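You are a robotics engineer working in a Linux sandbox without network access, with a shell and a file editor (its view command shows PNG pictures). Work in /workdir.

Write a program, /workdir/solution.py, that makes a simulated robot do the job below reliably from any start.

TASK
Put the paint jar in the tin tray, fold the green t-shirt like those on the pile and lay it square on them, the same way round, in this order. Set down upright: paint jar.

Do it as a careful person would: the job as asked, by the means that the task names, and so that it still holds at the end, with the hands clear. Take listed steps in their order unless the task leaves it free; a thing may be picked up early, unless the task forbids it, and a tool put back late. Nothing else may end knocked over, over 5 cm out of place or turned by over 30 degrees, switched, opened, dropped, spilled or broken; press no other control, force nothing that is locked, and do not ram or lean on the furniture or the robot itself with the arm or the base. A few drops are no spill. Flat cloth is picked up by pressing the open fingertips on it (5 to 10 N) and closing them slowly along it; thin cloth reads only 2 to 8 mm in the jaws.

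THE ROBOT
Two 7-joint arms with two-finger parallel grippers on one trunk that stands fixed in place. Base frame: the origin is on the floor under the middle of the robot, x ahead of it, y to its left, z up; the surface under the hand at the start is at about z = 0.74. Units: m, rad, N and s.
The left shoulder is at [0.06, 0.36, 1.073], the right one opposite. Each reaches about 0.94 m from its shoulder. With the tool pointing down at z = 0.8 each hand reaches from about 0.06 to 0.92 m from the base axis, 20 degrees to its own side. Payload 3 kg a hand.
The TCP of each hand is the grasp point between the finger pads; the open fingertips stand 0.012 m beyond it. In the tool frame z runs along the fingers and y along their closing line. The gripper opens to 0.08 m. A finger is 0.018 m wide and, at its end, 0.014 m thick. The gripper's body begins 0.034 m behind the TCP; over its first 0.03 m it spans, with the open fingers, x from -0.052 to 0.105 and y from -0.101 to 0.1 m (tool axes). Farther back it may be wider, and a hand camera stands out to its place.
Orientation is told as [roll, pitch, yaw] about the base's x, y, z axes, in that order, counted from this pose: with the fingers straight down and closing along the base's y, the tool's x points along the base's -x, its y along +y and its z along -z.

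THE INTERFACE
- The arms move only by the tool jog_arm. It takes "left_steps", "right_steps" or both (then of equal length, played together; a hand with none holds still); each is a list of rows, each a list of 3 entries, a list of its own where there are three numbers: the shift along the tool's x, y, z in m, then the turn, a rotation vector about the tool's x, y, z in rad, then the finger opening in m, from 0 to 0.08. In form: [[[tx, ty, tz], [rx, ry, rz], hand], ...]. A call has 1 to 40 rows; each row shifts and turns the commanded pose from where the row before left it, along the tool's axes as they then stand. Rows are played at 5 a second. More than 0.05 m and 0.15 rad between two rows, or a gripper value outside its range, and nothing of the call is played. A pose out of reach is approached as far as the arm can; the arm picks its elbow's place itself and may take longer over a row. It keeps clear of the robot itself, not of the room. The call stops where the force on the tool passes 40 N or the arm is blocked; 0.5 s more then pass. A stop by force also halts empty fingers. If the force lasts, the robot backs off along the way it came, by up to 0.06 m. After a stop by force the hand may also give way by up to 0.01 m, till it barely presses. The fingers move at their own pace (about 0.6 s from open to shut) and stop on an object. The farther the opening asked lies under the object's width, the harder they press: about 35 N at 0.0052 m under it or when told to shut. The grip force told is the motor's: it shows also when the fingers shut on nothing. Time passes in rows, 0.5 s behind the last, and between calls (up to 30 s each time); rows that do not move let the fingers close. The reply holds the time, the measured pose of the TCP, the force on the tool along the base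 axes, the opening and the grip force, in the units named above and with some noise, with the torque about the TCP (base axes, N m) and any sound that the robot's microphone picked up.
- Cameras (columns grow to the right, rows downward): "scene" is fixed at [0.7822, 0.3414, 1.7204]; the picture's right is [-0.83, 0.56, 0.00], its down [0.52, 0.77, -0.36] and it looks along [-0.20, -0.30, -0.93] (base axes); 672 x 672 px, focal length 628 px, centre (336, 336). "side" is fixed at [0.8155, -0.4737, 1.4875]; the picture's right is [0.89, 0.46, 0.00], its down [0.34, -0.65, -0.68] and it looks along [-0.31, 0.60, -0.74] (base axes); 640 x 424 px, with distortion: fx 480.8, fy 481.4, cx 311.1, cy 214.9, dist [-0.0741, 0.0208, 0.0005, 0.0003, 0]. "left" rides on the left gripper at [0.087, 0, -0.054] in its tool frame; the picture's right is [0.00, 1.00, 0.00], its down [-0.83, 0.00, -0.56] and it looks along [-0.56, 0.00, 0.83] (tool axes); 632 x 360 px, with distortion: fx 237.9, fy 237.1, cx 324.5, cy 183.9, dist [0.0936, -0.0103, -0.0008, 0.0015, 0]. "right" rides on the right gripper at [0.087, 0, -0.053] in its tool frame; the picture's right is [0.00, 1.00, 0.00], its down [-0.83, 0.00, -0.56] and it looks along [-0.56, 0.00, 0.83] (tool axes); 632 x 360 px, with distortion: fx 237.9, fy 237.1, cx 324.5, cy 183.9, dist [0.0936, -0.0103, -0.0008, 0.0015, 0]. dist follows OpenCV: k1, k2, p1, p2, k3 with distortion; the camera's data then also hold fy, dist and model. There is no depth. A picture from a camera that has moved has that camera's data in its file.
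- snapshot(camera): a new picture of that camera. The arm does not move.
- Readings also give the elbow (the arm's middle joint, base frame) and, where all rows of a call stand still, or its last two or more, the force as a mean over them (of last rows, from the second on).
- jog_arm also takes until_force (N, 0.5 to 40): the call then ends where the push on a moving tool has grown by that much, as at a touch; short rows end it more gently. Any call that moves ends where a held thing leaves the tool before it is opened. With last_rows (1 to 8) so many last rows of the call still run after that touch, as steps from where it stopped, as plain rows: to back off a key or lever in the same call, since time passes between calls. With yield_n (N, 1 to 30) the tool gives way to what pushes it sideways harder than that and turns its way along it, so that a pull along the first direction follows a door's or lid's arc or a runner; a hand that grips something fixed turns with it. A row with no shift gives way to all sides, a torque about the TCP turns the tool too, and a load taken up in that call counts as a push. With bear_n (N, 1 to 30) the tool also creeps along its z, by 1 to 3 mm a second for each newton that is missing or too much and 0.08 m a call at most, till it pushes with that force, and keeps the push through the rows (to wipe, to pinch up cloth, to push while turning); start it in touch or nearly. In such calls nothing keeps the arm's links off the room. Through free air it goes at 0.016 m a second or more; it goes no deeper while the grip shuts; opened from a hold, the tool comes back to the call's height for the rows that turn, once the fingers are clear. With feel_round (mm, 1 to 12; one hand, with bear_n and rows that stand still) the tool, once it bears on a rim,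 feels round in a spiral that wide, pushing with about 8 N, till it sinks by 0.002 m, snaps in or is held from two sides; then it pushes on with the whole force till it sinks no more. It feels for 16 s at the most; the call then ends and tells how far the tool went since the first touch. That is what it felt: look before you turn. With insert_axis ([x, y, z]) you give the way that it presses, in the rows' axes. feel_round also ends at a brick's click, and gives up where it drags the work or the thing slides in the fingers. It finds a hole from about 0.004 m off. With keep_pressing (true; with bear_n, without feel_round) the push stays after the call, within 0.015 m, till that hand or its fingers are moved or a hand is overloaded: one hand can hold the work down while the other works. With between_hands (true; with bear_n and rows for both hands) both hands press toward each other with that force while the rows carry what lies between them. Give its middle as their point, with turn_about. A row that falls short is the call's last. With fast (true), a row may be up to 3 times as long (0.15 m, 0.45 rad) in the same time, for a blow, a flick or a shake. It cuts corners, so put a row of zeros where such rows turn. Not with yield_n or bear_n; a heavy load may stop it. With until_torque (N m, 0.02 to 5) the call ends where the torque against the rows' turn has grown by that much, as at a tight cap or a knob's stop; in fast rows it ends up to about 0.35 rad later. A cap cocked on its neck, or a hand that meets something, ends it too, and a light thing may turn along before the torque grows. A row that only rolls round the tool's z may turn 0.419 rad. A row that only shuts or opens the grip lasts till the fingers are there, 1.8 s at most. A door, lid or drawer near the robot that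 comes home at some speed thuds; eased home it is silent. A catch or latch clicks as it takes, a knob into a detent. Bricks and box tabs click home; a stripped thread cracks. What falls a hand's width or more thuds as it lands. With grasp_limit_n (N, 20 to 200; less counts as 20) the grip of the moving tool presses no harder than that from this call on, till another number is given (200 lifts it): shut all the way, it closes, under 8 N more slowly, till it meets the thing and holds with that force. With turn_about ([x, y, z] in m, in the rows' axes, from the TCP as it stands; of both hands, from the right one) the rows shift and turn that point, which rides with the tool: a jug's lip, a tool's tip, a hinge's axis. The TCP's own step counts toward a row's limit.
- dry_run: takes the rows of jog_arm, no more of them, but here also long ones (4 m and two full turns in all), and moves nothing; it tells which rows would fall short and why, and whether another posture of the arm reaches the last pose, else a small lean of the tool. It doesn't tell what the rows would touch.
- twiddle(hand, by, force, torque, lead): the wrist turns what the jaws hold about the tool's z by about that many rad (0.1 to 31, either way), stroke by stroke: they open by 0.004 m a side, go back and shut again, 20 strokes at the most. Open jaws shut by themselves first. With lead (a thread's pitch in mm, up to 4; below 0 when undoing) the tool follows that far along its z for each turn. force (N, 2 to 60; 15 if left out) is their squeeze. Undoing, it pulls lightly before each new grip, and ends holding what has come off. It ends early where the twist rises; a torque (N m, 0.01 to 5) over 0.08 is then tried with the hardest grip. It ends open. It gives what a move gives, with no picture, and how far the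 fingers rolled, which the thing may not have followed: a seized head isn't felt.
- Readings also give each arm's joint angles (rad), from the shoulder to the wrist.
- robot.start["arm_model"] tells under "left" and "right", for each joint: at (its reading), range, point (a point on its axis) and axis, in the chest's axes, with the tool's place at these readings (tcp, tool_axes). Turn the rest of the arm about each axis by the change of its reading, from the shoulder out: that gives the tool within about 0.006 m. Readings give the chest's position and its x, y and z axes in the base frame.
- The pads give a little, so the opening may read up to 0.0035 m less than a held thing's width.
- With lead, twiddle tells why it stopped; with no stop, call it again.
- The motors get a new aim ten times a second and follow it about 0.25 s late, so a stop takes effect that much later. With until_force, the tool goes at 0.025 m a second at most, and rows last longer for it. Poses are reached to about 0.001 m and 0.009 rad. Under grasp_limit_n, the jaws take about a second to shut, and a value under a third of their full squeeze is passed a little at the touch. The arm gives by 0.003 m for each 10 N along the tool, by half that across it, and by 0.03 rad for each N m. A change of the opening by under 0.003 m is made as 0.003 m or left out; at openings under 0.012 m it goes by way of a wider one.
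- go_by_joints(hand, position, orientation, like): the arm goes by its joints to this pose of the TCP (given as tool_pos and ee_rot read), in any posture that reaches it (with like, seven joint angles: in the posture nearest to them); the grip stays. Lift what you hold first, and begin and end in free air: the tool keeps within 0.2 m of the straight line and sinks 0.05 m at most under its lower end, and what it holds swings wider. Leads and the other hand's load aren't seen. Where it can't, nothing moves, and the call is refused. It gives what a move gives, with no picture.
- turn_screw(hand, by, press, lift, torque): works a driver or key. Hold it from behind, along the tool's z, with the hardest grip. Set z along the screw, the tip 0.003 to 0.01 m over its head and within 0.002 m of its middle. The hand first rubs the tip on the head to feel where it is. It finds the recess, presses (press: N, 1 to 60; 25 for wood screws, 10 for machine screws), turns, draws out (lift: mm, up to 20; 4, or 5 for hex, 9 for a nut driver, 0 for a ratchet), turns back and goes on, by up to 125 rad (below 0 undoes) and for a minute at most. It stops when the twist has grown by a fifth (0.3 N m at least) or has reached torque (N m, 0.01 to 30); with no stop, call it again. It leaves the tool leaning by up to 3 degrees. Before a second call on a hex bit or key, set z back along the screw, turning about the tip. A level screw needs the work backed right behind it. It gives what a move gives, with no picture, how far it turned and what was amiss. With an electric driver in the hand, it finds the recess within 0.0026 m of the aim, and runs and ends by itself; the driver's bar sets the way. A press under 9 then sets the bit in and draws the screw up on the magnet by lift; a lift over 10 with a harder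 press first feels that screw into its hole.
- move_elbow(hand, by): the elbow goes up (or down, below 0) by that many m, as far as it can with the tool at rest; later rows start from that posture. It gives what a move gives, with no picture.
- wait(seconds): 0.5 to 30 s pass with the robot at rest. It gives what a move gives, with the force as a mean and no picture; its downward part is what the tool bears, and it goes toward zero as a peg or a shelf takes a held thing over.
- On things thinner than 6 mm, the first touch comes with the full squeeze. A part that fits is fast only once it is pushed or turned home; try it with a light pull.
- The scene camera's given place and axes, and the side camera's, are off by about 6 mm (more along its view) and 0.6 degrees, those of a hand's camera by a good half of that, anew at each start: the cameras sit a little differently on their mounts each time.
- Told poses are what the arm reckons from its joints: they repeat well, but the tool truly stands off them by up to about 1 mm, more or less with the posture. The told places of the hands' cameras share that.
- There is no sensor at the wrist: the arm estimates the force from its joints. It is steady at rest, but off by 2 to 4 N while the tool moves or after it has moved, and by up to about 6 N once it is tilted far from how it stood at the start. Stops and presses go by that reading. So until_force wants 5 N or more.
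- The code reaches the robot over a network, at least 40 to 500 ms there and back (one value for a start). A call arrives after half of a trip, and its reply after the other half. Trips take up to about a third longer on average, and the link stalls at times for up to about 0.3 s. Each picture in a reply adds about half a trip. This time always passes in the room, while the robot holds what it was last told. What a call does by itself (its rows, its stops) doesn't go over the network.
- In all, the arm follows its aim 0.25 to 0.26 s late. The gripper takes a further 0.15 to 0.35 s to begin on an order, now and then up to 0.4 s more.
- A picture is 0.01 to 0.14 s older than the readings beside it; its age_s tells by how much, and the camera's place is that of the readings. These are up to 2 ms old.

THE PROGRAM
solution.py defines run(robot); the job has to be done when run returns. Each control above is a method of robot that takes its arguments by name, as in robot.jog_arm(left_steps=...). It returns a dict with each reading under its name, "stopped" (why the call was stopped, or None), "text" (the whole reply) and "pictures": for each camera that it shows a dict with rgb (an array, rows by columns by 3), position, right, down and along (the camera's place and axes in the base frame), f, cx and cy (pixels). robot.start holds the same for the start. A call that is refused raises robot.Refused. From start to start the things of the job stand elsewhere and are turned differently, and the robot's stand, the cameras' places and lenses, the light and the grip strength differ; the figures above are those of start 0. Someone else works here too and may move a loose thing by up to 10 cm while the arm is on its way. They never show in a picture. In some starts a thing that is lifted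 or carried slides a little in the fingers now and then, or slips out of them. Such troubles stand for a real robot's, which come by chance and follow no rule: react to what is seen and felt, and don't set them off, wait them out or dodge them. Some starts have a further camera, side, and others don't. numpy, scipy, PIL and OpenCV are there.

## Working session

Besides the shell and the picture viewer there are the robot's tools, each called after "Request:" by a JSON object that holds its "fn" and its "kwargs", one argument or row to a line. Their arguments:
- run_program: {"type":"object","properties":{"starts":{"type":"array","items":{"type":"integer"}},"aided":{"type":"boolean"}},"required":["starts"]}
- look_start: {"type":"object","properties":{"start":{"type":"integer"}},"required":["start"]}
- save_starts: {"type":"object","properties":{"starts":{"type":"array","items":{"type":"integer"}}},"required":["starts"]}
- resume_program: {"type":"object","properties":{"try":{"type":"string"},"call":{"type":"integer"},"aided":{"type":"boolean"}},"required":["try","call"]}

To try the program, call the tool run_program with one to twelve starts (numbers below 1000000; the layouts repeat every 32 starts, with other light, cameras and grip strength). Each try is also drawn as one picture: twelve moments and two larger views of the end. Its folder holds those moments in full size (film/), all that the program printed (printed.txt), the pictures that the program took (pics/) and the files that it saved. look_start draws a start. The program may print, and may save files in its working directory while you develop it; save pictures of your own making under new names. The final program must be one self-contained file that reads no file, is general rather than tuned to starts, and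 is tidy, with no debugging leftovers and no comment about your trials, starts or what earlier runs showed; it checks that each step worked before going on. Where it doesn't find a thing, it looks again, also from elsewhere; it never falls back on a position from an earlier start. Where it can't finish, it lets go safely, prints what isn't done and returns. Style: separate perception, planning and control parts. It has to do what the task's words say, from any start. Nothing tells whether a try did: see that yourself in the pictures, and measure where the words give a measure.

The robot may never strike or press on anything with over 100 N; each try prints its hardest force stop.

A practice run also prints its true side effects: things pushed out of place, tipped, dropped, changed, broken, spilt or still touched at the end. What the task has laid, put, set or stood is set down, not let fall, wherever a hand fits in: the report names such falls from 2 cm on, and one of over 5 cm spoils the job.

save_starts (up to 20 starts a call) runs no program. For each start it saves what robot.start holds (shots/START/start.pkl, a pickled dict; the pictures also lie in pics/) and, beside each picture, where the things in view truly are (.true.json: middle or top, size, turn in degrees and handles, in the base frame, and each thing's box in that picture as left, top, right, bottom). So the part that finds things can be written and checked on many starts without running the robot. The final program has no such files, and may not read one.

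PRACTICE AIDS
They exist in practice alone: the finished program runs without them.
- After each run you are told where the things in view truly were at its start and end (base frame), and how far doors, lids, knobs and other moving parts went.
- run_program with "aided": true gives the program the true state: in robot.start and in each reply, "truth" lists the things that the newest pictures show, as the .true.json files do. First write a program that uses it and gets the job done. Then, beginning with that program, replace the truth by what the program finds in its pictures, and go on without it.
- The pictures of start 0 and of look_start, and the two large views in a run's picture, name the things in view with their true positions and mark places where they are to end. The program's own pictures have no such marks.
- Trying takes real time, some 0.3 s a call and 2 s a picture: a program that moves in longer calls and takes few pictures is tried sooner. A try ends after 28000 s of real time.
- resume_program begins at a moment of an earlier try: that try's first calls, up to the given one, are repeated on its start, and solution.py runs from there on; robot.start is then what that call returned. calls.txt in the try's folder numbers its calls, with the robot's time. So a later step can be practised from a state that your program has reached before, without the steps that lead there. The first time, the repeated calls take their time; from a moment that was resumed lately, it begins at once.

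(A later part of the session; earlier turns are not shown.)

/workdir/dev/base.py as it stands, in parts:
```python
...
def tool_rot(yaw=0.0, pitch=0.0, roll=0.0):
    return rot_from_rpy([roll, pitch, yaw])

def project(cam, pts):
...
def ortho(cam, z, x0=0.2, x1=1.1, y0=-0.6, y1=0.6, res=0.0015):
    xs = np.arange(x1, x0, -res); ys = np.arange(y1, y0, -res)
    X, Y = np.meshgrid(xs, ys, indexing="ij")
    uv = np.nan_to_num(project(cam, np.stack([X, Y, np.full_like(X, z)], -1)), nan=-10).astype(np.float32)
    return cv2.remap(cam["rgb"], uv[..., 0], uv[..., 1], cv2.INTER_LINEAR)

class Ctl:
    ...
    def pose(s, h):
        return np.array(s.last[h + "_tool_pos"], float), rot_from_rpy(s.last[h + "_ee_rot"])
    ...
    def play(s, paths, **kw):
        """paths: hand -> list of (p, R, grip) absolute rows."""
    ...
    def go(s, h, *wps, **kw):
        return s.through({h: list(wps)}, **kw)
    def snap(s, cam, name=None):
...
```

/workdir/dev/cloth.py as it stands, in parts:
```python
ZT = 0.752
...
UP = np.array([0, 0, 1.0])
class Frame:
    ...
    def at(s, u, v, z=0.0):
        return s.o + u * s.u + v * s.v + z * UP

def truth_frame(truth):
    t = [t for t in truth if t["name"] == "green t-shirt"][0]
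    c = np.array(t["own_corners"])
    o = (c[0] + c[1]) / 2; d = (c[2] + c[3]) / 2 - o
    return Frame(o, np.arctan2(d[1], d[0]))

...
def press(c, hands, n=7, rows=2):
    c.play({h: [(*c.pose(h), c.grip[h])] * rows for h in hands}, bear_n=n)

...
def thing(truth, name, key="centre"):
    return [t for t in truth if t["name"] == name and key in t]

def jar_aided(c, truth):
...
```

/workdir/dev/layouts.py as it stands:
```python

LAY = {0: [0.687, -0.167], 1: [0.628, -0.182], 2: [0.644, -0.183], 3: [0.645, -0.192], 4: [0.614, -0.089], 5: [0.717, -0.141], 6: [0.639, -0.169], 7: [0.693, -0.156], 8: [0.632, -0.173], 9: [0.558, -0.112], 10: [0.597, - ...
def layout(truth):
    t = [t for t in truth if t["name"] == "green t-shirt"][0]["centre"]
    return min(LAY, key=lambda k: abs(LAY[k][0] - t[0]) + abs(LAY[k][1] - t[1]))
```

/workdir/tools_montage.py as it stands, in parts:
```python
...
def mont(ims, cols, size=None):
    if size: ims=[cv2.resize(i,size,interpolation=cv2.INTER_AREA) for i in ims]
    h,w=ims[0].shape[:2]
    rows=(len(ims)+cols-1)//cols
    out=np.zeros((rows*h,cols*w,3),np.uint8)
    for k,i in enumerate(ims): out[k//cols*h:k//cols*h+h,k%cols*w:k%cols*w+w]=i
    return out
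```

```bash
cd /workdir && cat v.py vf.py tools_montage.py; cat shots/0/pics/000_scene.true.json | head -120; ls shots/0 shots/0/pics
```

```text
import sys, cv2, pickle, numpy as np
sys.path.insert(0,'dev')
from base import ortho
from tools_montage import mont
# usage: v.py rundir cols name[:o] ...
d=sys.argv[1].rstrip('/')+'/'; cols=int(sys.argv[2]); ims=[]
W,H=632,424
for n in sys.argv[3:]:
    parts=n.split(':')
    if len(parts)>1:
        p,_=pickle.load(open(d+parts[0]+'.pkl','rb'))
        a=[float(x) for x in parts[1].split(',')] if parts[1] not in('o','') else [0.65,-0.15,0.75,0.0013]
        cx,cy,z,res=a
        im=np.ascontiguousarray(ortho(p,z,cx-H/2*res,cx+H/2*res,cy-W/2*res,cy+W/2*res,res)[:H,:W,::-1])
    else:
        im=cv2.imread(d+n+'.png')
    s=min(W/im.shape[1],H/im.shape[0]); im=cv2.resize(im,None,fx=s,fy=s,interpolation=cv2.INTER_AREA)
    o=np.zeros((H,W,3),np.uint8); o[:im.shape[0],:im.shape[1]]=im[:H,:W]
    cv2.putText(o,parts[0],(5,20),0,0.6,(0,255,255),2); ims.append(o)
cv2.imwrite('tmp/a.png',mont(ims,cols))
import sys, cv2, pickle, numpy as np, glob
sys.path.insert(0,'dev')
from base import project
from tools_montage import mont
# vf.py run name  : shirt-frame views
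ims=[]; res=0.0014
for d in sorted(glob.glob(f'runs/{sys.argv[1]}_*')):
  for name in sys.argv[2].split(','):
    try:
        p,_=pickle.load(open(f'{d}/{name}.pkl','rb')); o,yaw=pickle.load(open(d+'/frame.pkl','rb'))[:2]
    except Exception as e: continue
    U,V=np.meshgrid(np.arange(0.49,-0.04,-res),np.arange(0.2,-0.2,-res),indexing='ij')
    P=np.stack([o[0]+U*np.cos(yaw)-V*np.sin(yaw),o[1]+U*np.sin(yaw)+V*np.cos(yaw),0*U+0.748],-1)
    uv=np.nan_to_num(project(p,P),nan=-9).astype(np.float32)
    im=np.ascontiguousarray(cv2.remap(p['rgb'],uv[...,0],uv[...,1],cv2.INTER_CUBIC)[...,::-1])
    im=np.clip(im*(130/np.median(im[...,1]))**0.8,0,255).astype(np.uint8)
    for v in (-0.095,0.095):
        x=int((0.2-v)/res)
        for y in range(0,im.shape[0],12): im[y:y+3,x]=(0,0,255)
    cv2.putText(im,d.split('start')[-1]+' '+name,(3,15),0,0.5,(0,255,255),2); ims.append(im)
cv2.imwrite('tmp/a.png',mont(ims,min(6,len(ims))))
import pickle, sys, numpy as np, cv2
def mont(ims, cols, size=None):
    if size: ims=[cv2.resize(i,size,interpolation=cv2.INTER_AREA) for i in ims]
    h,w=ims[0].shape[:2]
    rows=(len(ims)+cols-1)//cols
    out=np.zeros((rows*h,cols*w,3),np.uint8)
    for k,i in enumerate(ims): out[k//cols*h:k//cols*h+h,k%cols*w:k%cols*w+w]=i
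    return out
{"time_s": 0.0, "things": [{"name": "paint jar", "centre": [0.762, 0.219, 0.764], "size": [0.044, 0.044, 0.048], "yaw": -107.0, "tilt": 0, "foot_top_z": [0.74, 0.788], "box": [294, 484, 325, 518]}, {"name": "tin tray", "top": [0.775, 0.363, 0.744], "size": [0.108, 0.108], "yaw": -75.0}, {"name": "green t-shirt", "centre": [0.687, -0.167, 0.742], "corners": [[0.801, -0.42, 0.743], [0.803, 0.085, 0.743], [0.456, 0.001, 0.742], [0.455, -0.332, 0.742]], "top_z": 0.748, "own_corners": [[0.455, -0.332, 0.742], [0.456, 0.001, 0.742], [0.803, 0.085, 0.743], [0.801, -0.42, 0.743]], "lies_open": 1.0, "neck": [0.89, -0.168, 0.742], "box": [99, 159, 393, 445]}, {"name": "folded green t-shirt", "centre": [0.506, 0.278, 0.771], "size": [0.189, 0.229, 0.021], "yaw": -92.0, "tilt": 0, "foot_top_z": [0.761, 0.782], "box": [390, 362, 499, 522]}, {"name": "folded green t-shirt", "centre": [0.504, 0.267, 0.75], "size": [0.189, 0.229, 0.021], "yaw": -94.0, "tilt": 0, "foot_top_z": [0.738, 0.762], "box": [391, 395, 446, 513]}, {"name": "tin tray", "centre": [0.775, 0.363, 0.75], "size": [0.12, 0.12, 0.02], "yaw": -75.0, "tilt": 0, "foot_top_z": [0.74, 0.76], "box": [300, 536, 413, 658]}]}shots/0:
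pics
start.pkl

shots/0/pics:
000_left.json
000_left.png
000_left.true.json
000_right.json
000_right.png
000_right.true.json
000_scene.json
000_scene.png
000_scene.true.json
000_side.json
000_side.png
000_side.true.json
```

View /workdir/start0/pics/000_scene.png

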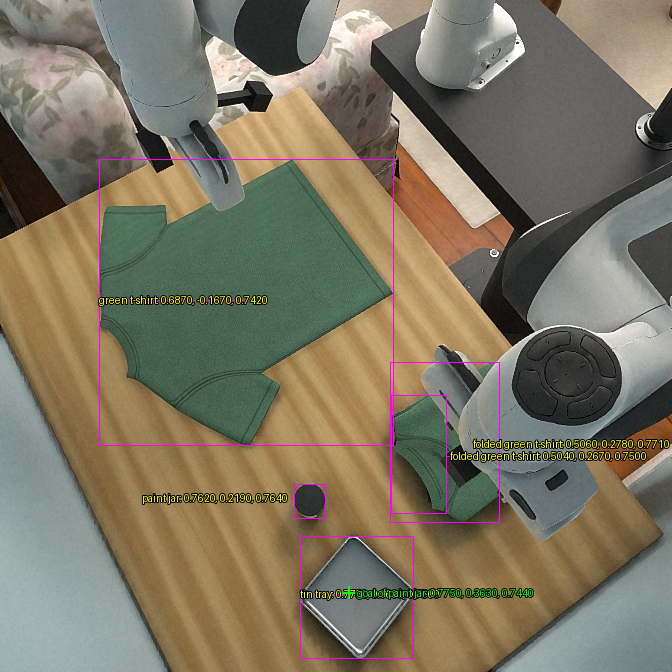

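View /workdir/start0/pics/000_side.png

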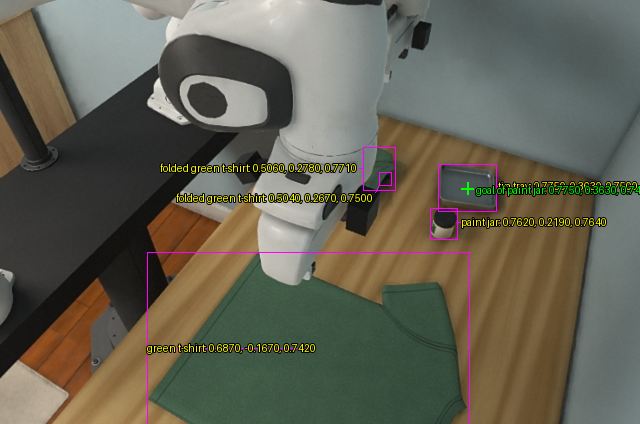

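```bash
cd /workdir && python3 vf.py 008 top; cat runs/008_start25/printed.txt; ls runs/008_start25; cat runs/008_start25/calls.txt
```

```text
{'hk': 0.25, 'du': 0.02} (0.0022, 0.0022) H 0.016 -0.063 T 0.353 0.042
{'hk': 0.4, 'du': 0.03} (0.0018, 0.0018) H 0.019 0.060 T 0.365 -0.044
calls.txt
film
film.png
frame.pkl
pics
printed.txt
solution.py
top.pkl
top.png
1 4.2 s jog_arm
2 6.8 s jog_arm
3 8.3 s jog_arm
4 10.9 s jog_arm
5 13.5 s jog_arm
6 14.9 s jog_arm
7 16.5 s jog_arm
8 19.6 s jog_arm
9 22.0 s jog_arm
10 24.2 s jog_arm
11 25.6 s jog_arm
12 27.1 s jog_arm
13 30.3 s jog_arm
14 33.1 s jog_arm
15 35.9 s jog_arm
16 36.2 s snapshot
```

View /workdir/tmp/a.png

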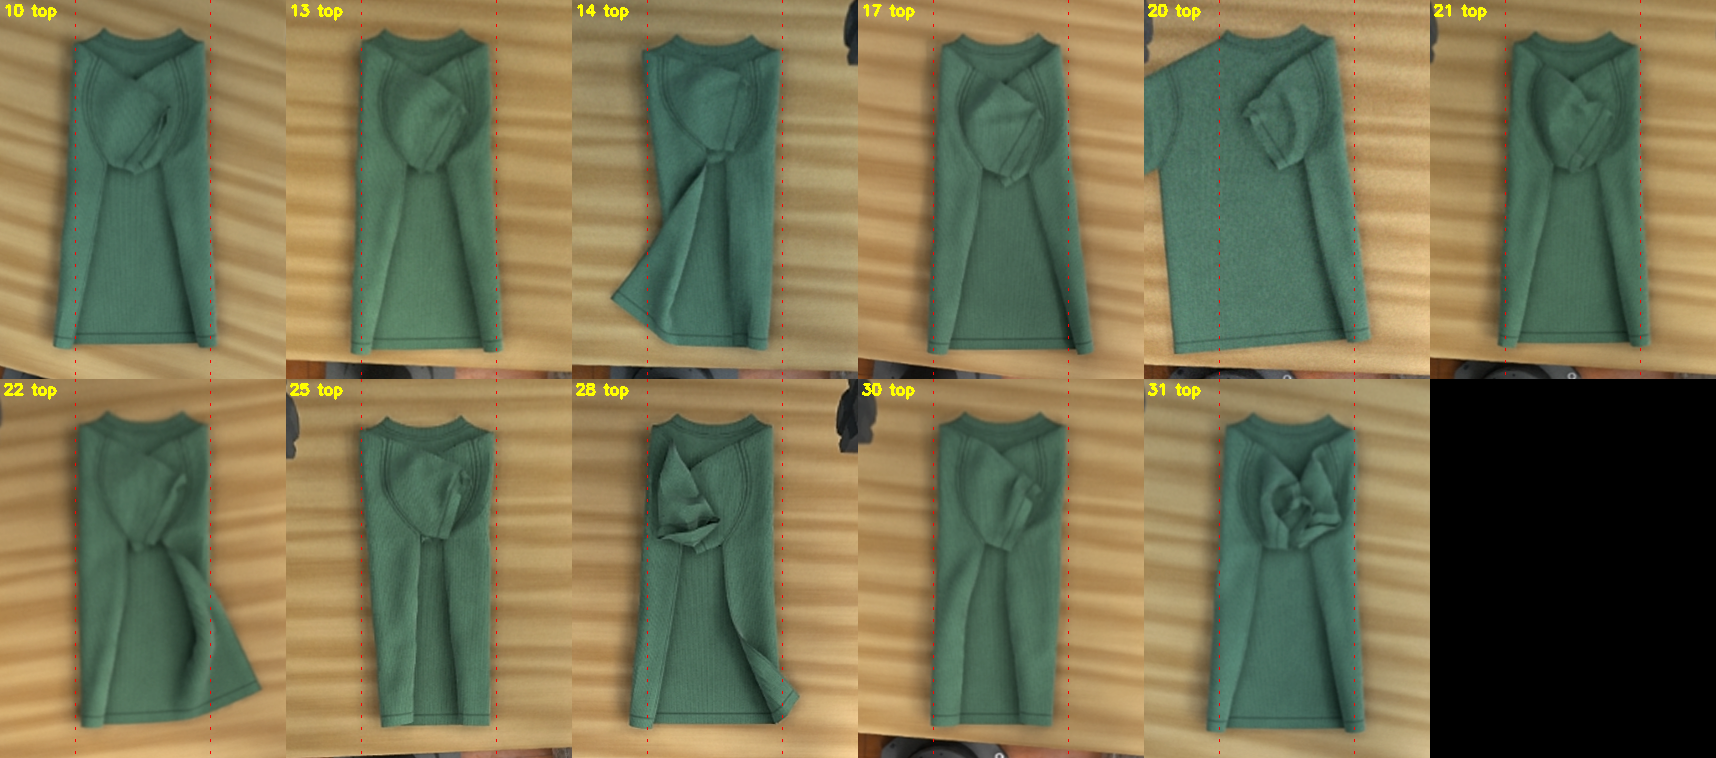

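```bash
cd /workdir && python3 - <<'E'
import pickle, json, numpy as np
s=pickle.load(open('shots/0/start.pkl','rb'))
print(s.keys())
print(json.dumps(s['arm_model'])[:2500])
for n in range(32):
    T=[]
    for c in ('scene','side','left','right'):
        try: T+=json.load(open(f'shots/{n}/pics/000_{c}.true.json'))['things']
        except: pass
    sh=[t for t in T if t['name']=='green t-shirt'][0]; c=np.array(sh['own_corners']); o=(c[0]+c[1])/2; d=(c[2]+c[3])/2-o
    p=max([t for t in T if t['name']=='folded green t-shirt'],key=lambda t:t['centre'][2])
    j=[t for t in T if t['name']=='paint jar']; tr=[t for t in T if t['name']=='tin tray' and 'top' in t]
    s=pickle.load(open(f'shots/{n}/start.pkl','rb'))
    print(n,'hem %.2f %.2f yaw %3.0f'%(o[0],o[1],np.degrees(np.arctan2(d[1],d[0]))),'pile %.2f %.2f %3.0f'%(*p['centre'][:2],p['yaw']+90),'jar',j[0]['centre'][:2] if j else None,'tray',tr[0]['top'][:2] if tr else None, 'side' in s['pictures'], s['chest position'])
E
```

```text
dict_keys(['stopped', 'text', 'clock', 'left_tool_pos', 'left_ee_rot', 'left_wrist_force', 'left_moment', 'left_width', 'left_finger_force', 'left_joint angles', 'left_elbow', 'right_tool_pos', 'right_ee_rot', 'right_wrist_force', 'right_moment', 'right_width', 'right_finger_force', 'right_joint angles', 'right_elbow', 'chest position', 'chest axes', 'pictures', 'arm_model'])
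{"left": {"at": [0.05899, -0.01257, 0.02723, 2.19336, 0.00017, 0.96133, 0.08727], "range": [[-2.86234, 2.86234], [-1.72788, 1.72788], [-2.86234, 2.86234], [0.10472, 3.03687], [-2.86234, 2.86234], [-0.57596, 3.12414], [-3.64774, 2.07694]], "point": [[0.06, 0.36, 0.0], [0.06, 0.36, 0.0], [0.056, 0.3602, 0.316], [0.1382, 0.3531, 0.317], [0.4989, 0.322, 0.1646], [0.4989, 0.322, 0.1646], [0.5865, 0.3144, 0.0576]], "axis": [[0.0, 0.0, -1.0], [0.059, 0.9983, 0.0], [0.0125, -0.0007, -0.9999], [0.0862, 0.9963, 0.0003], [-0.8166, 0.0704, 0.5729], [0.086, 0.9963, 0.0001], [0.0005, -0.0002, 1.0]], "slides": [false, false, false, false, false, false, false], "tcp": [0.5865, 0.3144, -0.0424], "tool_axes": [[-1.0, -0.0012, 0.0005], [-0.0012, 1.0, 0.0002], [-0.0005, 0.0002, -1.0]]}, "right": {"at": [0.25674, 0.29182, 0.07138, 1.67464, -0.02339, 1.1753, 0.33545], "range": [[-2.86234, 2.86234], [-1.72788, 1.72788], [-2.86234, 2.86234], [0.10472, 3.03687], [-2.86234, 2.86234], [-0.57596, 3.12414], [-3.64774, 2.07694]], "point": [[0.06, -0.36, 0.0], [0.06, -0.36, 0.0], [0.1479, -0.3369, 0.3026], [0.2227, -0.3112, 0.279], [0.5882, -0.1865, 0.2073], [0.5882, -0.1865, 0.2073], [0.6714, -0.1577, 0.1004]], "axis": [[0.0, 0.0, 1.0], [-0.254, 0.9672, 0.0], [0.2783, 0.0731, 0.9577], [-0.3193, 0.9474, 0.0205], [0.8721, 0.3023, -0.3848], [-0.3279, 0.9447, -0.0011], [0.0009, -0.0009, -1.0]], "slides": [false, false, false, false, false, false, false], "tcp": [0.6715, -0.1578, 0.0004], "tool_axes": [[-1.0, 0.0013, -0.0009], [0.0013, 1.0, -0.0009], [0.0009, -0.0009, -1.0]]}}
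0 hem 0.46 -0.17 yaw  -0 pile 0.51 0.28  -2 jar [0.762, 0.219] tray [0.775, 0.363] True [0.0, -0.0, 1.073]
1 hem 0.40 -0.22 yaw   9 pile 0.54 0.38   1 jar [0.612, 0.181] tray [0.837, 0.258] True [-0.0001, 0.0001, 1.0732]
2 hem 0.41 -0.18 yaw  -1 pile 0.52 0.38   8 jar [0.718, 0.163] tray [0.758, 0.363] True [-0.0001, 0.0, 1.0731]
3 hem 0.42 -0.22 yaw   7 pile 0.52 0.34  -9 jar [0.785, 0.201] tray [0.752, 0.381] True [-0.0001, -0.0001, 1.0729]
4 hem 0.38 -0.11 yaw   6 pile 0.50 0.41   0 jar [0.697, 0.277] tray [0.767, 0.484] True [-0.0, -0.0, 1.0729]
5 hem 0.49 -0.12 yaw  -6 pile 0.57 0.30  11 jar [0.752, 0.16] tray [0.812, 0.373] True [0.0, 0.0, 1.073]
6 hem 0.41 -0.22 yaw  12 pile 0.53 0.24  -9 jar [0.791, 0.128] tray [0.811, 0.346] True [-0.0001, 0.0001, 1.0729]
7 hem 0.46 -0.16 yaw   1 pile 0.51 0.32   7 jar [0.613, 0.112] tray [0.773, 0.364] True [0.0, 0.0, 1.0729]
8 hem 0.40 -0.22 yaw  11 pile 0.52 0.34  18 jar [0.715, 0.158] tray [0.783, 0.349] True [-0.0, -0.0, 1.073]
9 hem 0.33 -0.14 yaw   8 pile 0.48 0.36  11 jar [0.743, 0.203] tray [0.742, 0.406] True [0.0, 0.0001, 1.0731]
10 hem 0.37 -0.17 yaw  15 pile 0.48 0.36 -17 jar [0.675, 0.203] tray [0.774, 0.399] True [-0.0002, 0.0001, 1.0731]
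11 hem 0.47 -0.16 yaw  -3 pile 0.57 0.36  -9 jar [0.64, 0.182] tray [0.83, 0.35] True [0.0002, -0.0001, 1.0728]
12 hem 0.41 -0.20 yaw   3 pile 0.57 0.33   1 jar [0.801, 0.166] tray [0.859, 0.311] True [0.0001, 0.0, 1.073]
13 hem 0.26 -0.12 yaw   2 pile 0.43 0.29  -6 jar [0.626, 0.203] tray [0.683, 0.376] True [-0.0, -0.0001, 1.0729]
14 hem 0.32 -0.14 yaw   1 pile 0.48 0.36  -3 jar [0.68, 0.15] tray [0.707, 0.37] True [0.0001, 0.0001, 1.0731]
15 hem 0.42 -0.12 yaw  -8 pile 0.51 0.31  -1 jar [0.776, 0.197] tray [0.821, 0.336] True [0.0001, 0.0002, 1.073]
16 hem 0.41 -0.18 yaw  -1 pile 0.47 0.37   2 jar [0.647, 0.151] tray [0.721, 0.323] True [0.0, -0.0, 1.073]
17 hem 0.28 -0.20 yaw   7 pile 0.42 0.34  13 jar [0.619, 0.181] tray [0.654, 0.335] True [-0.0002, -0.0001, 1.073]
18 hem 0.41 -0.16 yaw   1 pile 0.54 0.30   0 jar [0.766, 0.198] tray [0.766, 0.307] True [-0.0001, -0.0001, 1.0733]
19 hem 0.42 -0.24 yaw  21 pile 0.49 0.22   6 jar [0.795, 0.205] tray [0.767, 0.369] True [0.0, 0.0001, 1.0731]
20 hem 0.37 -0.19 yaw   2 pile 0.52 0.23   9 jar [0.787, 0.154] tray [0.82, 0.343] True [0.0001, -0.0001, 1.0728]
21 hem 0.38 -0.18 yaw   4 pile 0.51 0.30   9 jar [0.758, 0.176] tray [0.853, 0.301] True [0.0002, 0.0001, 1.073]
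22 hem 0.32 -0.12 yaw -10 pile 0.42 0.29  -5 jar [0.78, 0.175] tray [0.663, 0.377] True [0.0, -0.0001, 1.0731]
23 hem 0.44 -0.16 yaw  -0 pile 0.51 0.23   8 jar [0.707, 0.155] tray [0.85, 0.328] True [0.0001, -0.0, 1.073]
24 hem 0.44 -0.22 yaw  19 pile 0.52 0.38  10 jar [0.785, 0.175] tray [0.817, 0.362] True [-0.0001, -0.0, 1.0731]
25 hem 0.28 -0.13 yaw  -2 pile 0.43 0.30   4 jar [0.701, 0.183] tray [0.723, 0.324] True [0.0001, 0.0001, 1.073]
26 hem 0.39 -0.14 yaw  -6 pile 0.48 0.37  -9 jar [0.741, 0.125] tray [0.786, 0.355] True [0.0002, 0.0001, 1.0732]
27 hem 0.44 -0.07 yaw  -0 pile 0.58 0.49   9 jar [0.711, 0.314] tray [0.839, 0.388] True [0.0, -0.0, 1.0731]
28 hem 0.30 -0.18 yaw   1 pile 0.43 0.28 -12 jar [0.674, 0.169] tray [0.675, 0.388] True [-0.0, 0.0001, 1.0729]
29 hem 0.44 -0.17 yaw  -0 pile 0.57 0.39  12 jar [0.724, 0.197] tray [0.811, 0.34] True [-0.0, 0.0002, 1.0729]
30 hem 0.37 -0.18 yaw   4 pile 0.53 0.24  13 jar [0.715, 0.168] tray [0.843, 0.34] True [-0.0, 0.0002, 1.073]
31 hem 0.32 -0.19 yaw   7 pile 0.42 0.31  -3 jar [0.769, 0.119] tray [0.719, 0.353] True [-0.0001, 0.0001, 1.073]
```

```bash
cd /workdir && cat > dev/truth.py <<'E'
import json, numpy as np
def things(n):
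    T=[]
    for c in ('scene','side','left','right'):
        try: T+=json.load(open(f'/workdir/shots/{n}/pics/000_{c}.true.json'))['things']
        except FileNotFoundError: pass
    return T
def shirt(n):
    sh=[t for t in things(n) if t['name']=='green t-shirt'][0]; c=np.array(sh['own_corners']); o=(c[0]+c[1])/2; d=(c[2]+c[3])/2-o
    return o[:2], np.arctan2(d[1],d[0])
def pile(n):
    p=max([t for t in things(n) if t['name']=='folded green t-shirt'],key=lambda t:t['centre'][2])
    return np.array(p['centre'][:2]), np.radians(p['yaw']+90)
def jar(n): return np.array([t for t in things(n) if t['name']=='paint jar'][0]['centre'][:2])
def tray(n):
    t=[t for t in things(n) if t['name']=='tin tray' and 'top' in t][0]
    return np.array(t['top'][:2]), np.radians(t['yaw'])
E
python3 - <<'E'
import sys; sys.path.insert(0,'dev')
import pickle, numpy as np, cv2, truth as T
from base import *
from tools_montage import mont
rows=[]
for n in range(32):
    o,a=T.shirt(n); u=np.array([np.cos(a),np.sin(a)]); v=np.array([-u[1],u[0]])
    S=np.array([0.06,-0.36]); L=np.array([0.06,0.36])
    p,b=T.pile(n); ne=p-0.105*np.array([np.cos(b),np.sin(b)])
    rows.append((np.linalg.norm(o+0.35*u+0.243*v-S),n,np.linalg.norm(o+0.43*u-S),np.linalg.norm(o-S),np.linalg.norm(o+0.22*u-L),np.linalg.norm(ne-L),np.linalg.norm(ne-S)))
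rows.sort(reverse=True)
for r in rows: print('%2d Lsleeve(R) %.3f collar(R) %.3f hem(R) %.3f  foldedge(L) %.3f pileedge(L) %.3f (R) %.3f'%(r[1],r[0],*r[2:]))
ims=[]
for r in rows[:8]:
    s=pickle.load(open(f'shots/{r[1]}/start.pkl','rb'))
    im=np.ascontiguousarray(ortho(s['pictures']['scene'],0.74,0.25,1.15,-0.6,0.4,0.0025)[...,::-1])
    for x in np.arange(0.3,1.15,0.1): cv2.line(im,(0,int((1.15-x)/0.0025)),(400,int((1.15-x)/0.0025)),(255,255,255) if abs(x-0.4)>0.01 else (0,0,255),1)
    for y in np.arange(-0.5,0.4,0.1): cv2.line(im,(int((0.4-y)/0.0025),0),(int((0.4-y)/0.0025),400),(255,255,255) if abs(y+0.4)>0.01 else (0,0,255),1)
    cv2.putText(im,str(r[1]),(5,20),0,0.7,(0,255,255),2); ims.append(im[:360,:400])
cv2.imwrite('tmp/a.png',mont(ims,4))
E
```

```text
 5 Lsleeve(R) 0.918 collar(R) 0.878 hem(R) 0.492  foldedge(L) 0.816 pileedge(L) 0.413 (R) 0.757
27 Lsleeve(R) 0.900 collar(R) 0.856 hem(R) 0.475  foldedge(L) 0.738 pileedge(L) 0.428 (R) 0.932
11 Lsleeve(R) 0.880 collar(R) 0.857 hem(R) 0.455  foldedge(L) 0.827 pileedge(L) 0.404 (R) 0.838
 7 Lsleeve(R) 0.871 collar(R) 0.858 hem(R) 0.448  foldedge(L) 0.808 pileedge(L) 0.350 (R) 0.748
 0 Lsleeve(R) 0.865 collar(R) 0.848 hem(R) 0.441  foldedge(L) 0.810 pileedge(L) 0.350 (R) 0.727
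23 Lsleeve(R) 0.857 collar(R) 0.837 hem(R) 0.432  foldedge(L) 0.797 pileedge(L) 0.370 (R) 0.673
15 Lsleeve(R) 0.854 collar(R) 0.804 hem(R) 0.429  foldedge(L) 0.768 pileedge(L) 0.349 (R) 0.757
29 Lsleeve(R) 0.848 collar(R) 0.829 hem(R) 0.423  foldedge(L) 0.797 pileedge(L) 0.405 (R) 0.829
18 Lsleeve(R) 0.834 collar(R) 0.812 hem(R) 0.409  foldedge(L) 0.770 pileedge(L) 0.379 (R) 0.757
 4 Lsleeve(R) 0.833 collar(R) 0.806 hem(R) 0.408  foldedge(L) 0.705 pileedge(L) 0.336 (R) 0.837
26 Lsleeve(R) 0.821 collar(R) 0.778 hem(R) 0.395  foldedge(L) 0.762 pileedge(L) 0.320 (R) 0.815
 2 Lsleeve(R) 0.820 collar(R) 0.802 hem(R) 0.396  foldedge(L) 0.789 pileedge(L) 0.358 (R) 0.805
16 Lsleeve(R) 0.816 collar(R) 0.797 hem(R) 0.392  foldedge(L) 0.789 pileedge(L) 0.307 (R) 0.786
12 Lsleeve(R) 0.803 collar(R) 0.799 hem(R) 0.383  foldedge(L) 0.794 pileedge(L) 0.408 (R) 0.799
 3 Lsleeve(R) 0.796 collar(R) 0.805 hem(R) 0.382  foldedge(L) 0.797 pileedge(L) 0.354 (R) 0.803
24 Lsleeve(R) 0.791 collar(R) 0.832 hem(R) 0.402  foldedge(L) 0.778 pileedge(L) 0.361 (R) 0.805
 6 Lsleeve(R) 0.788 collar(R) 0.807 hem(R) 0.380  foldedge(L) 0.777 pileedge(L) 0.378 (R) 0.718
21 Lsleeve(R) 0.787 collar(R) 0.774 hem(R) 0.364  foldedge(L) 0.753 pileedge(L) 0.357 (R) 0.731
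 8 Lsleeve(R) 0.784 collar(R) 0.799 hem(R) 0.374  foldedge(L) 0.775 pileedge(L) 0.367 (R) 0.760
30 Lsleeve(R) 0.782 collar(R) 0.767 hem(R) 0.358  foldedge(L) 0.741 pileedge(L) 0.395 (R) 0.681
20 Lsleeve(R) 0.780 collar(R) 0.766 hem(R) 0.356  foldedge(L) 0.761 pileedge(L) 0.382 (R) 0.671
10 Lsleeve(R) 0.779 collar(R) 0.787 hem(R) 0.364  foldedge(L) 0.709 pileedge(L) 0.322 (R) 0.813
 1 Lsleeve(R) 0.779 collar(R) 0.792 hem(R) 0.367  foldedge(L) 0.778 pileedge(L) 0.373 (R) 0.826
22 Lsleeve(R) 0.771 collar(R) 0.706 hem(R) 0.354  foldedge(L) 0.705 pileedge(L) 0.262 (R) 0.702
 9 Lsleeve(R) 0.771 collar(R) 0.747 hem(R) 0.346  foldedge(L) 0.679 pileedge(L) 0.322 (R) 0.766
14 Lsleeve(R) 0.767 collar(R) 0.729 hem(R) 0.342  foldedge(L) 0.692 pileedge(L) 0.318 (R) 0.795
19 Lsleeve(R) 0.763 collar(R) 0.807 hem(R) 0.377  foldedge(L) 0.765 pileedge(L) 0.354 (R) 0.657
25 Lsleeve(R) 0.740 collar(R) 0.684 hem(R) 0.319  foldedge(L) 0.663 pileedge(L) 0.275 (R) 0.703
13 Lsleeve(R) 0.738 collar(R) 0.684 hem(R) 0.316  foldedge(L) 0.631 pileedge(L) 0.270 (R) 0.708
31 Lsleeve(R) 0.736 collar(R) 0.723 hem(R) 0.312  foldedge(L) 0.708 pileedge(L) 0.258 (R) 0.721
28 Lsleeve(R) 0.724 collar(R) 0.693 hem(R) 0.298  foldedge(L) 0.706 pileedge(L) 0.273 (R) 0.717
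17 Lsleeve(R) 0.699 collar(R) 0.681 hem(R) 0.273  foldedge(L) 0.689 pileedge(L) 0.259 (R) 0.726
```

View /workdir/tmp/a.png

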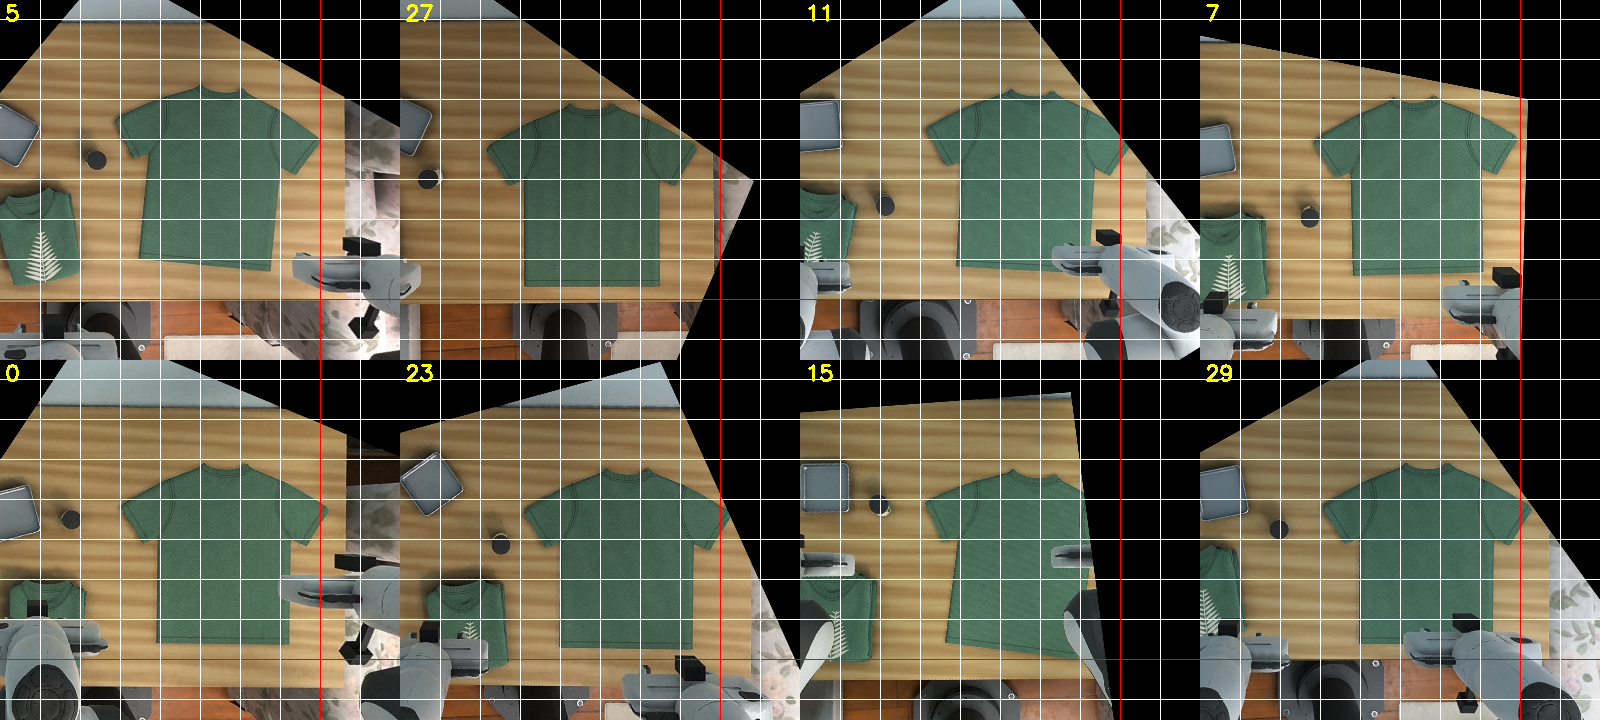

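```bash
cd /workdir && cat > dev/common2.py <<'E'

def shut(c, h, shift):
    p, R = c.pose(h)
    c.play({h: [(p + shift * t, R, 0.0) for t in (0.1, 0.6, 1.0, 1.0)]}, bear_n=7)

def about(axis, a):
    return Rot.from_rotvec(np.asarray(axis) * a).as_matrix()

def lean(d, a):
    """rotation that makes a downward tool point along d by a"""
    return about(np.cross(d, UP), a)

def fold(c, h, F, sgn, uc=0.35, ve=0.2525, depth=0.024, roll0=0.06, roll1=0.15, hend=0.014, vf=0.098, hk=0.33, du=0.012, bu=-0.015, n=14, gap=0.006, pitch=0.0, pitch1=0.0):
    inward = -sgn * F.v
    R0_ = tool_rot(F.yaw)
    rot = lambda t: lean(inward, roll0 - (roll0 + roll1) * t) @ lean(F.u, pitch + (pitch1 - pitch) * t) @ R0_
    vc = ve - depth; w = depth + gap
    p = F.at(uc, sgn * (vc + w / 2), ZT + 0.005) - F.u * 0.003 * np.sin(pitch) + UP * 0.009 * np.sin(abs(pitch))
    c.go(h, (p + 0.05 * UP, rot(0), w), (p,))
    press(c, [h], rows=3)
    shut(c, h, inward * w / 2)
    w0 = c.last[h + "_width"]
    p0, _ = c.pose(h)
    r = vc - vf
    p1 = F.at(uc + du, sgn * (vf - r), ZT + hend + 0.005 * (sgn > 0))
    rows = []
    for k in range(1, n + 1):
        a = np.pi * k / n; t = (1 - np.cos(a)) / 2; b = np.sin(a)
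        rows.append((p0 + t * (p1 - p0) + UP * hk * r * b + F.u * bu * b, rot(k / n), 0.0))
    c.play({h: rows})
    w1 = c.last[h + "_width"]
    letgo(c, h, inward)
    return w0, w1

def letgo(c, h, onward, w=0.03, slide=0.015):
    p1, Rb = c.pose(h)
    c.play({h: [(p1 + onward * slide * t, Rb, w) for t in (0.05, 0.1, 0.4, 1.0)] + [(p1 + onward * (slide + z / 2) + UP * z, Rb, w) for z in (0.01, 0.03, 0.06)]})

def frame_view(pic, F, z, u0, u1, v0, v1, res=0.001):
    U, V = np.meshgrid(np.arange(u0, u1, res), np.arange(v0, v1, res), indexing="ij")
    P = F.o + U[..., None] * F.u + V[..., None] * F.v + z * UP
    uv = np.nan_to_num(project(pic, P), nan=-10).astype(np.float32)
    im = cv2.remap(pic["rgb"], uv[..., 0], uv[..., 1], cv2.INTER_LINEAR).astype(np.float32) + 4
    m = ((im[..., 1] - im[..., 0]) / (im[..., 1] + im[..., 0]) > 0.0).astype(np.uint8)
    m &= (im.sum(-1) > 40).astype(np.uint8)
    m = cv2.morphologyEx(m, cv2.MORPH_OPEN, np.ones((5, 5)))
    n, lab, st, _ = cv2.connectedComponentsWithStats(m)
    return lab == 1 + np.argmax(st[1:, 4]), U[:, 0], V[0]

def strip(pic, F, z=0.746, ua=0.03, ub=0.40, u0=-0.04):
    m, us, vs = frame_view(pic, F, z, u0, 0.5, -0.2, 0.2)
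    rows = [i for i in range(len(us)) if ua < us[i] < ub and m[i].any()]
    lo = np.array([vs[m[i]].min() for i in rows]); hi = np.array([vs[m[i]].max() for i in rows]); u = us[rows]
    a, b = np.polyfit(u, (lo + hi) / 2, 1)
    cols = [j for j in range(len(vs)) if abs(vs[j] - b) < 0.03]
    h = np.median([us[m[:, j]].min() for j in cols])
    G = Frame(F.at(h, b + a * h), F.yaw + np.arctan(a))
    top = us[m.any(1)].max() - h
    return G, (hi - lo)[:30].mean(), (hi - lo)[-30:].mean(), top

def top(c, F, tag, u=0.18, z=1.14, h="right"):
    c.go(h, (F.at(u, 0, z), tool_rot(F.yaw, 0.35), 0.08))
    pic = c.snap(h, tag)
    return pic
E
cat > dev/e7.py <<'E'

def half(c, F, hk=0.7, uend=0.40, hend=0.025, depth=0.024, roll0=0.06, roll1=0.15, n=18):
    h = "right"; w = depth + 0.006
    R = tool_rot(F.yaw + np.pi / 2)
    rot = lambda t: lean(F.u, roll0 - (roll0 + roll1) * t) @ R
    p = F.at(depth - w / 2, 0, ZT + 0.005)
    c.go(h, (p + 0.06 * UP, rot(0), w), (p,))
    press(c, [h], rows=3)
    shut(c, h, F.u * w / 2)
    w0 = c.last[h + "_width"]
    p0, _ = c.pose(h); p1 = F.at(uend, 0, ZT + hend); r = (uend - depth) / 2
    rows = []
    for k in range(1, n + 1):
        a = np.pi * k / n; t = (1 - np.cos(a)) / 2
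        rows.append((p0 + t * (p1 - p0) + UP * hk * r * np.sin(a), rot(k / n), 0.0))
    c.play({h: rows})
    w1 = c.last[h + "_width"]
    letgo(c, h, F.u)
    return w0, w1

def carry(c, G, P, kind="fold", depth=0.03, gap=0.008, roll0=0.15, roll1=0.15, length=0.229, hend=0.012):
    h = "left"; w = depth + gap
    if kind == "fold":
        inward = G.u; edge = G.at(0, 0); L = length; R = tool_rot(G.yaw - np.pi / 2)
        trail = P.u; end = P.at(-0.1145, 0); Rn = tool_rot(P.yaw + np.pi / 2)
    else:
        inward = -G.v; edge = G.at(length / 2, 0.092); L = 0.185; R = tool_rot(G.yaw)
        trail = P.v; end = P.at(0, -0.092); Rn = tool_rot(P.yaw)
    p = edge + inward * (depth - w / 2) + UP * (ZT + 0.022)
    c.go(h, (p + 0.08 * UP, lean(inward, roll0) @ R, w), (p,))
    press(c, [h], rows=8)
    zp = c.pose(h)[0][2]
    shut(c, h, inward * w / 2)
    w0 = c.last[h + "_width"]
    p0, _ = c.pose(h)
    c.go(h, (p0 + inward * 0.01 + UP * 0.04, R), (p0 + inward * 0.03 + UP * 0.14,), (p0 + inward * 0.03 + UP * (L + 0.06),), step=0.025)
    c.snap("scene", "hang")
    r = L - depth
    tip = end + trail * (L + 0.02)
    q = tip + UP * (0.782 + L + 0.04)
    if kind == "fold":
        mid = (c.pose(h)[0] + q) / 2
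        c.go(h, (mid, tool_rot((G.yaw + P.yaw) / 2)), (q, Rn))
    else:
        c.go(h, (q, Rn))
    rows = []; n = 16
    stop = end + trail * depth + UP * (0.782 + 0.012 + hend)
    for k in range(n + 1):
        a = np.pi / 2 * k / n
        rows.append((tip + (stop - tip) * [1, 1, 0] * np.sin(a) + UP * (stop[2] + (r - hend) * np.cos(a)), lean(trail, roll1 * k / n) @ Rn, 0.0))
    c.go(h, rows[0]); c.play({h: rows[1:]})
    w1 = c.last[h + "_width"]
    c.snap("scene", "laid")
    letgo(c, h, -trail, w=0.045, slide=0.02)
    return round(zp, 4), w0, w1

VAR = {10: ({}, dict(hk=0.5), dict(kind="fold")), 9: ({}, dict(hk=0.7), dict(kind="fold", roll0=0.3, depth=0.035)), 14: ({}, dict(hk=0.9), dict(kind="side")),
       21: (dict(du=0.005), dict(hk=0.7, hend=0.035), dict(kind="fold", roll0=0.0)), 20: (dict(hk=0.25, du=0.01, bu=0), dict(hk=0.3), dict(kind="side", roll0=0.3)),
       30: (dict(du=0.008, bu=-0.025), dict(hk=0.7, roll1=0.3), dict(kind="side", depth=0.04)), 1: (dict(hk=0.25, du=0.005), dict(hk=0.7, roll1=0.0), dict(kind="fold", depth=0.04)),
       26: (dict(pitch=0.3), dict(hk=0.7), dict(kind="fold", depth=0.022))}
def run(robot):
    c = Ctl(robot); truth = robot.start["truth"]
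    F = truth_frame(truth); v = VAR[layout(truth)]
    t = max(thing(truth, "folded green t-shirt"), key=lambda t: t["centre"][2])
    P = Frame(t["centre"], np.radians(t["yaw"] + 90))
    jar_aided(c, truth)
    ws = [fold(c, "right", F, sgn, **v[0]) for sgn in (-1, 1)]
    G, wh, wt, ln = strip(top(c, F, "strip"), F)
    pickle.dump((F.o, F.yaw, P.o, P.yaw), open("frame.pkl", "wb"))
    print(v, ws, "strip w %.3f %.3f len %.3f" % (wh, wt, ln))
    wsh = half(c, G, **v[1])
    H, wh, wt, ln = strip(top(c, G, "packet", u=0.27, z=1.08), G, z=0.752, ua=0.26, ub=0.40, u0=0.1)
    print(wsh, "packet w %.3f %.3f len %.3f" % (wh, wt, ln))
    c.go("right", ([0.45, -0.6, 1.1], tool_rot(-0.5)))
    print(carry(c, H, P, length=ln, **v[2]))
    top(c, P, "pile", u=0.0, z=1.1, h="left")
E
cat dev/base.py dev/cloth.py dev/layouts.py dev/common2.py dev/e7.py > solution.py; python3 -c "import solution"
```

```text
(no output)
```

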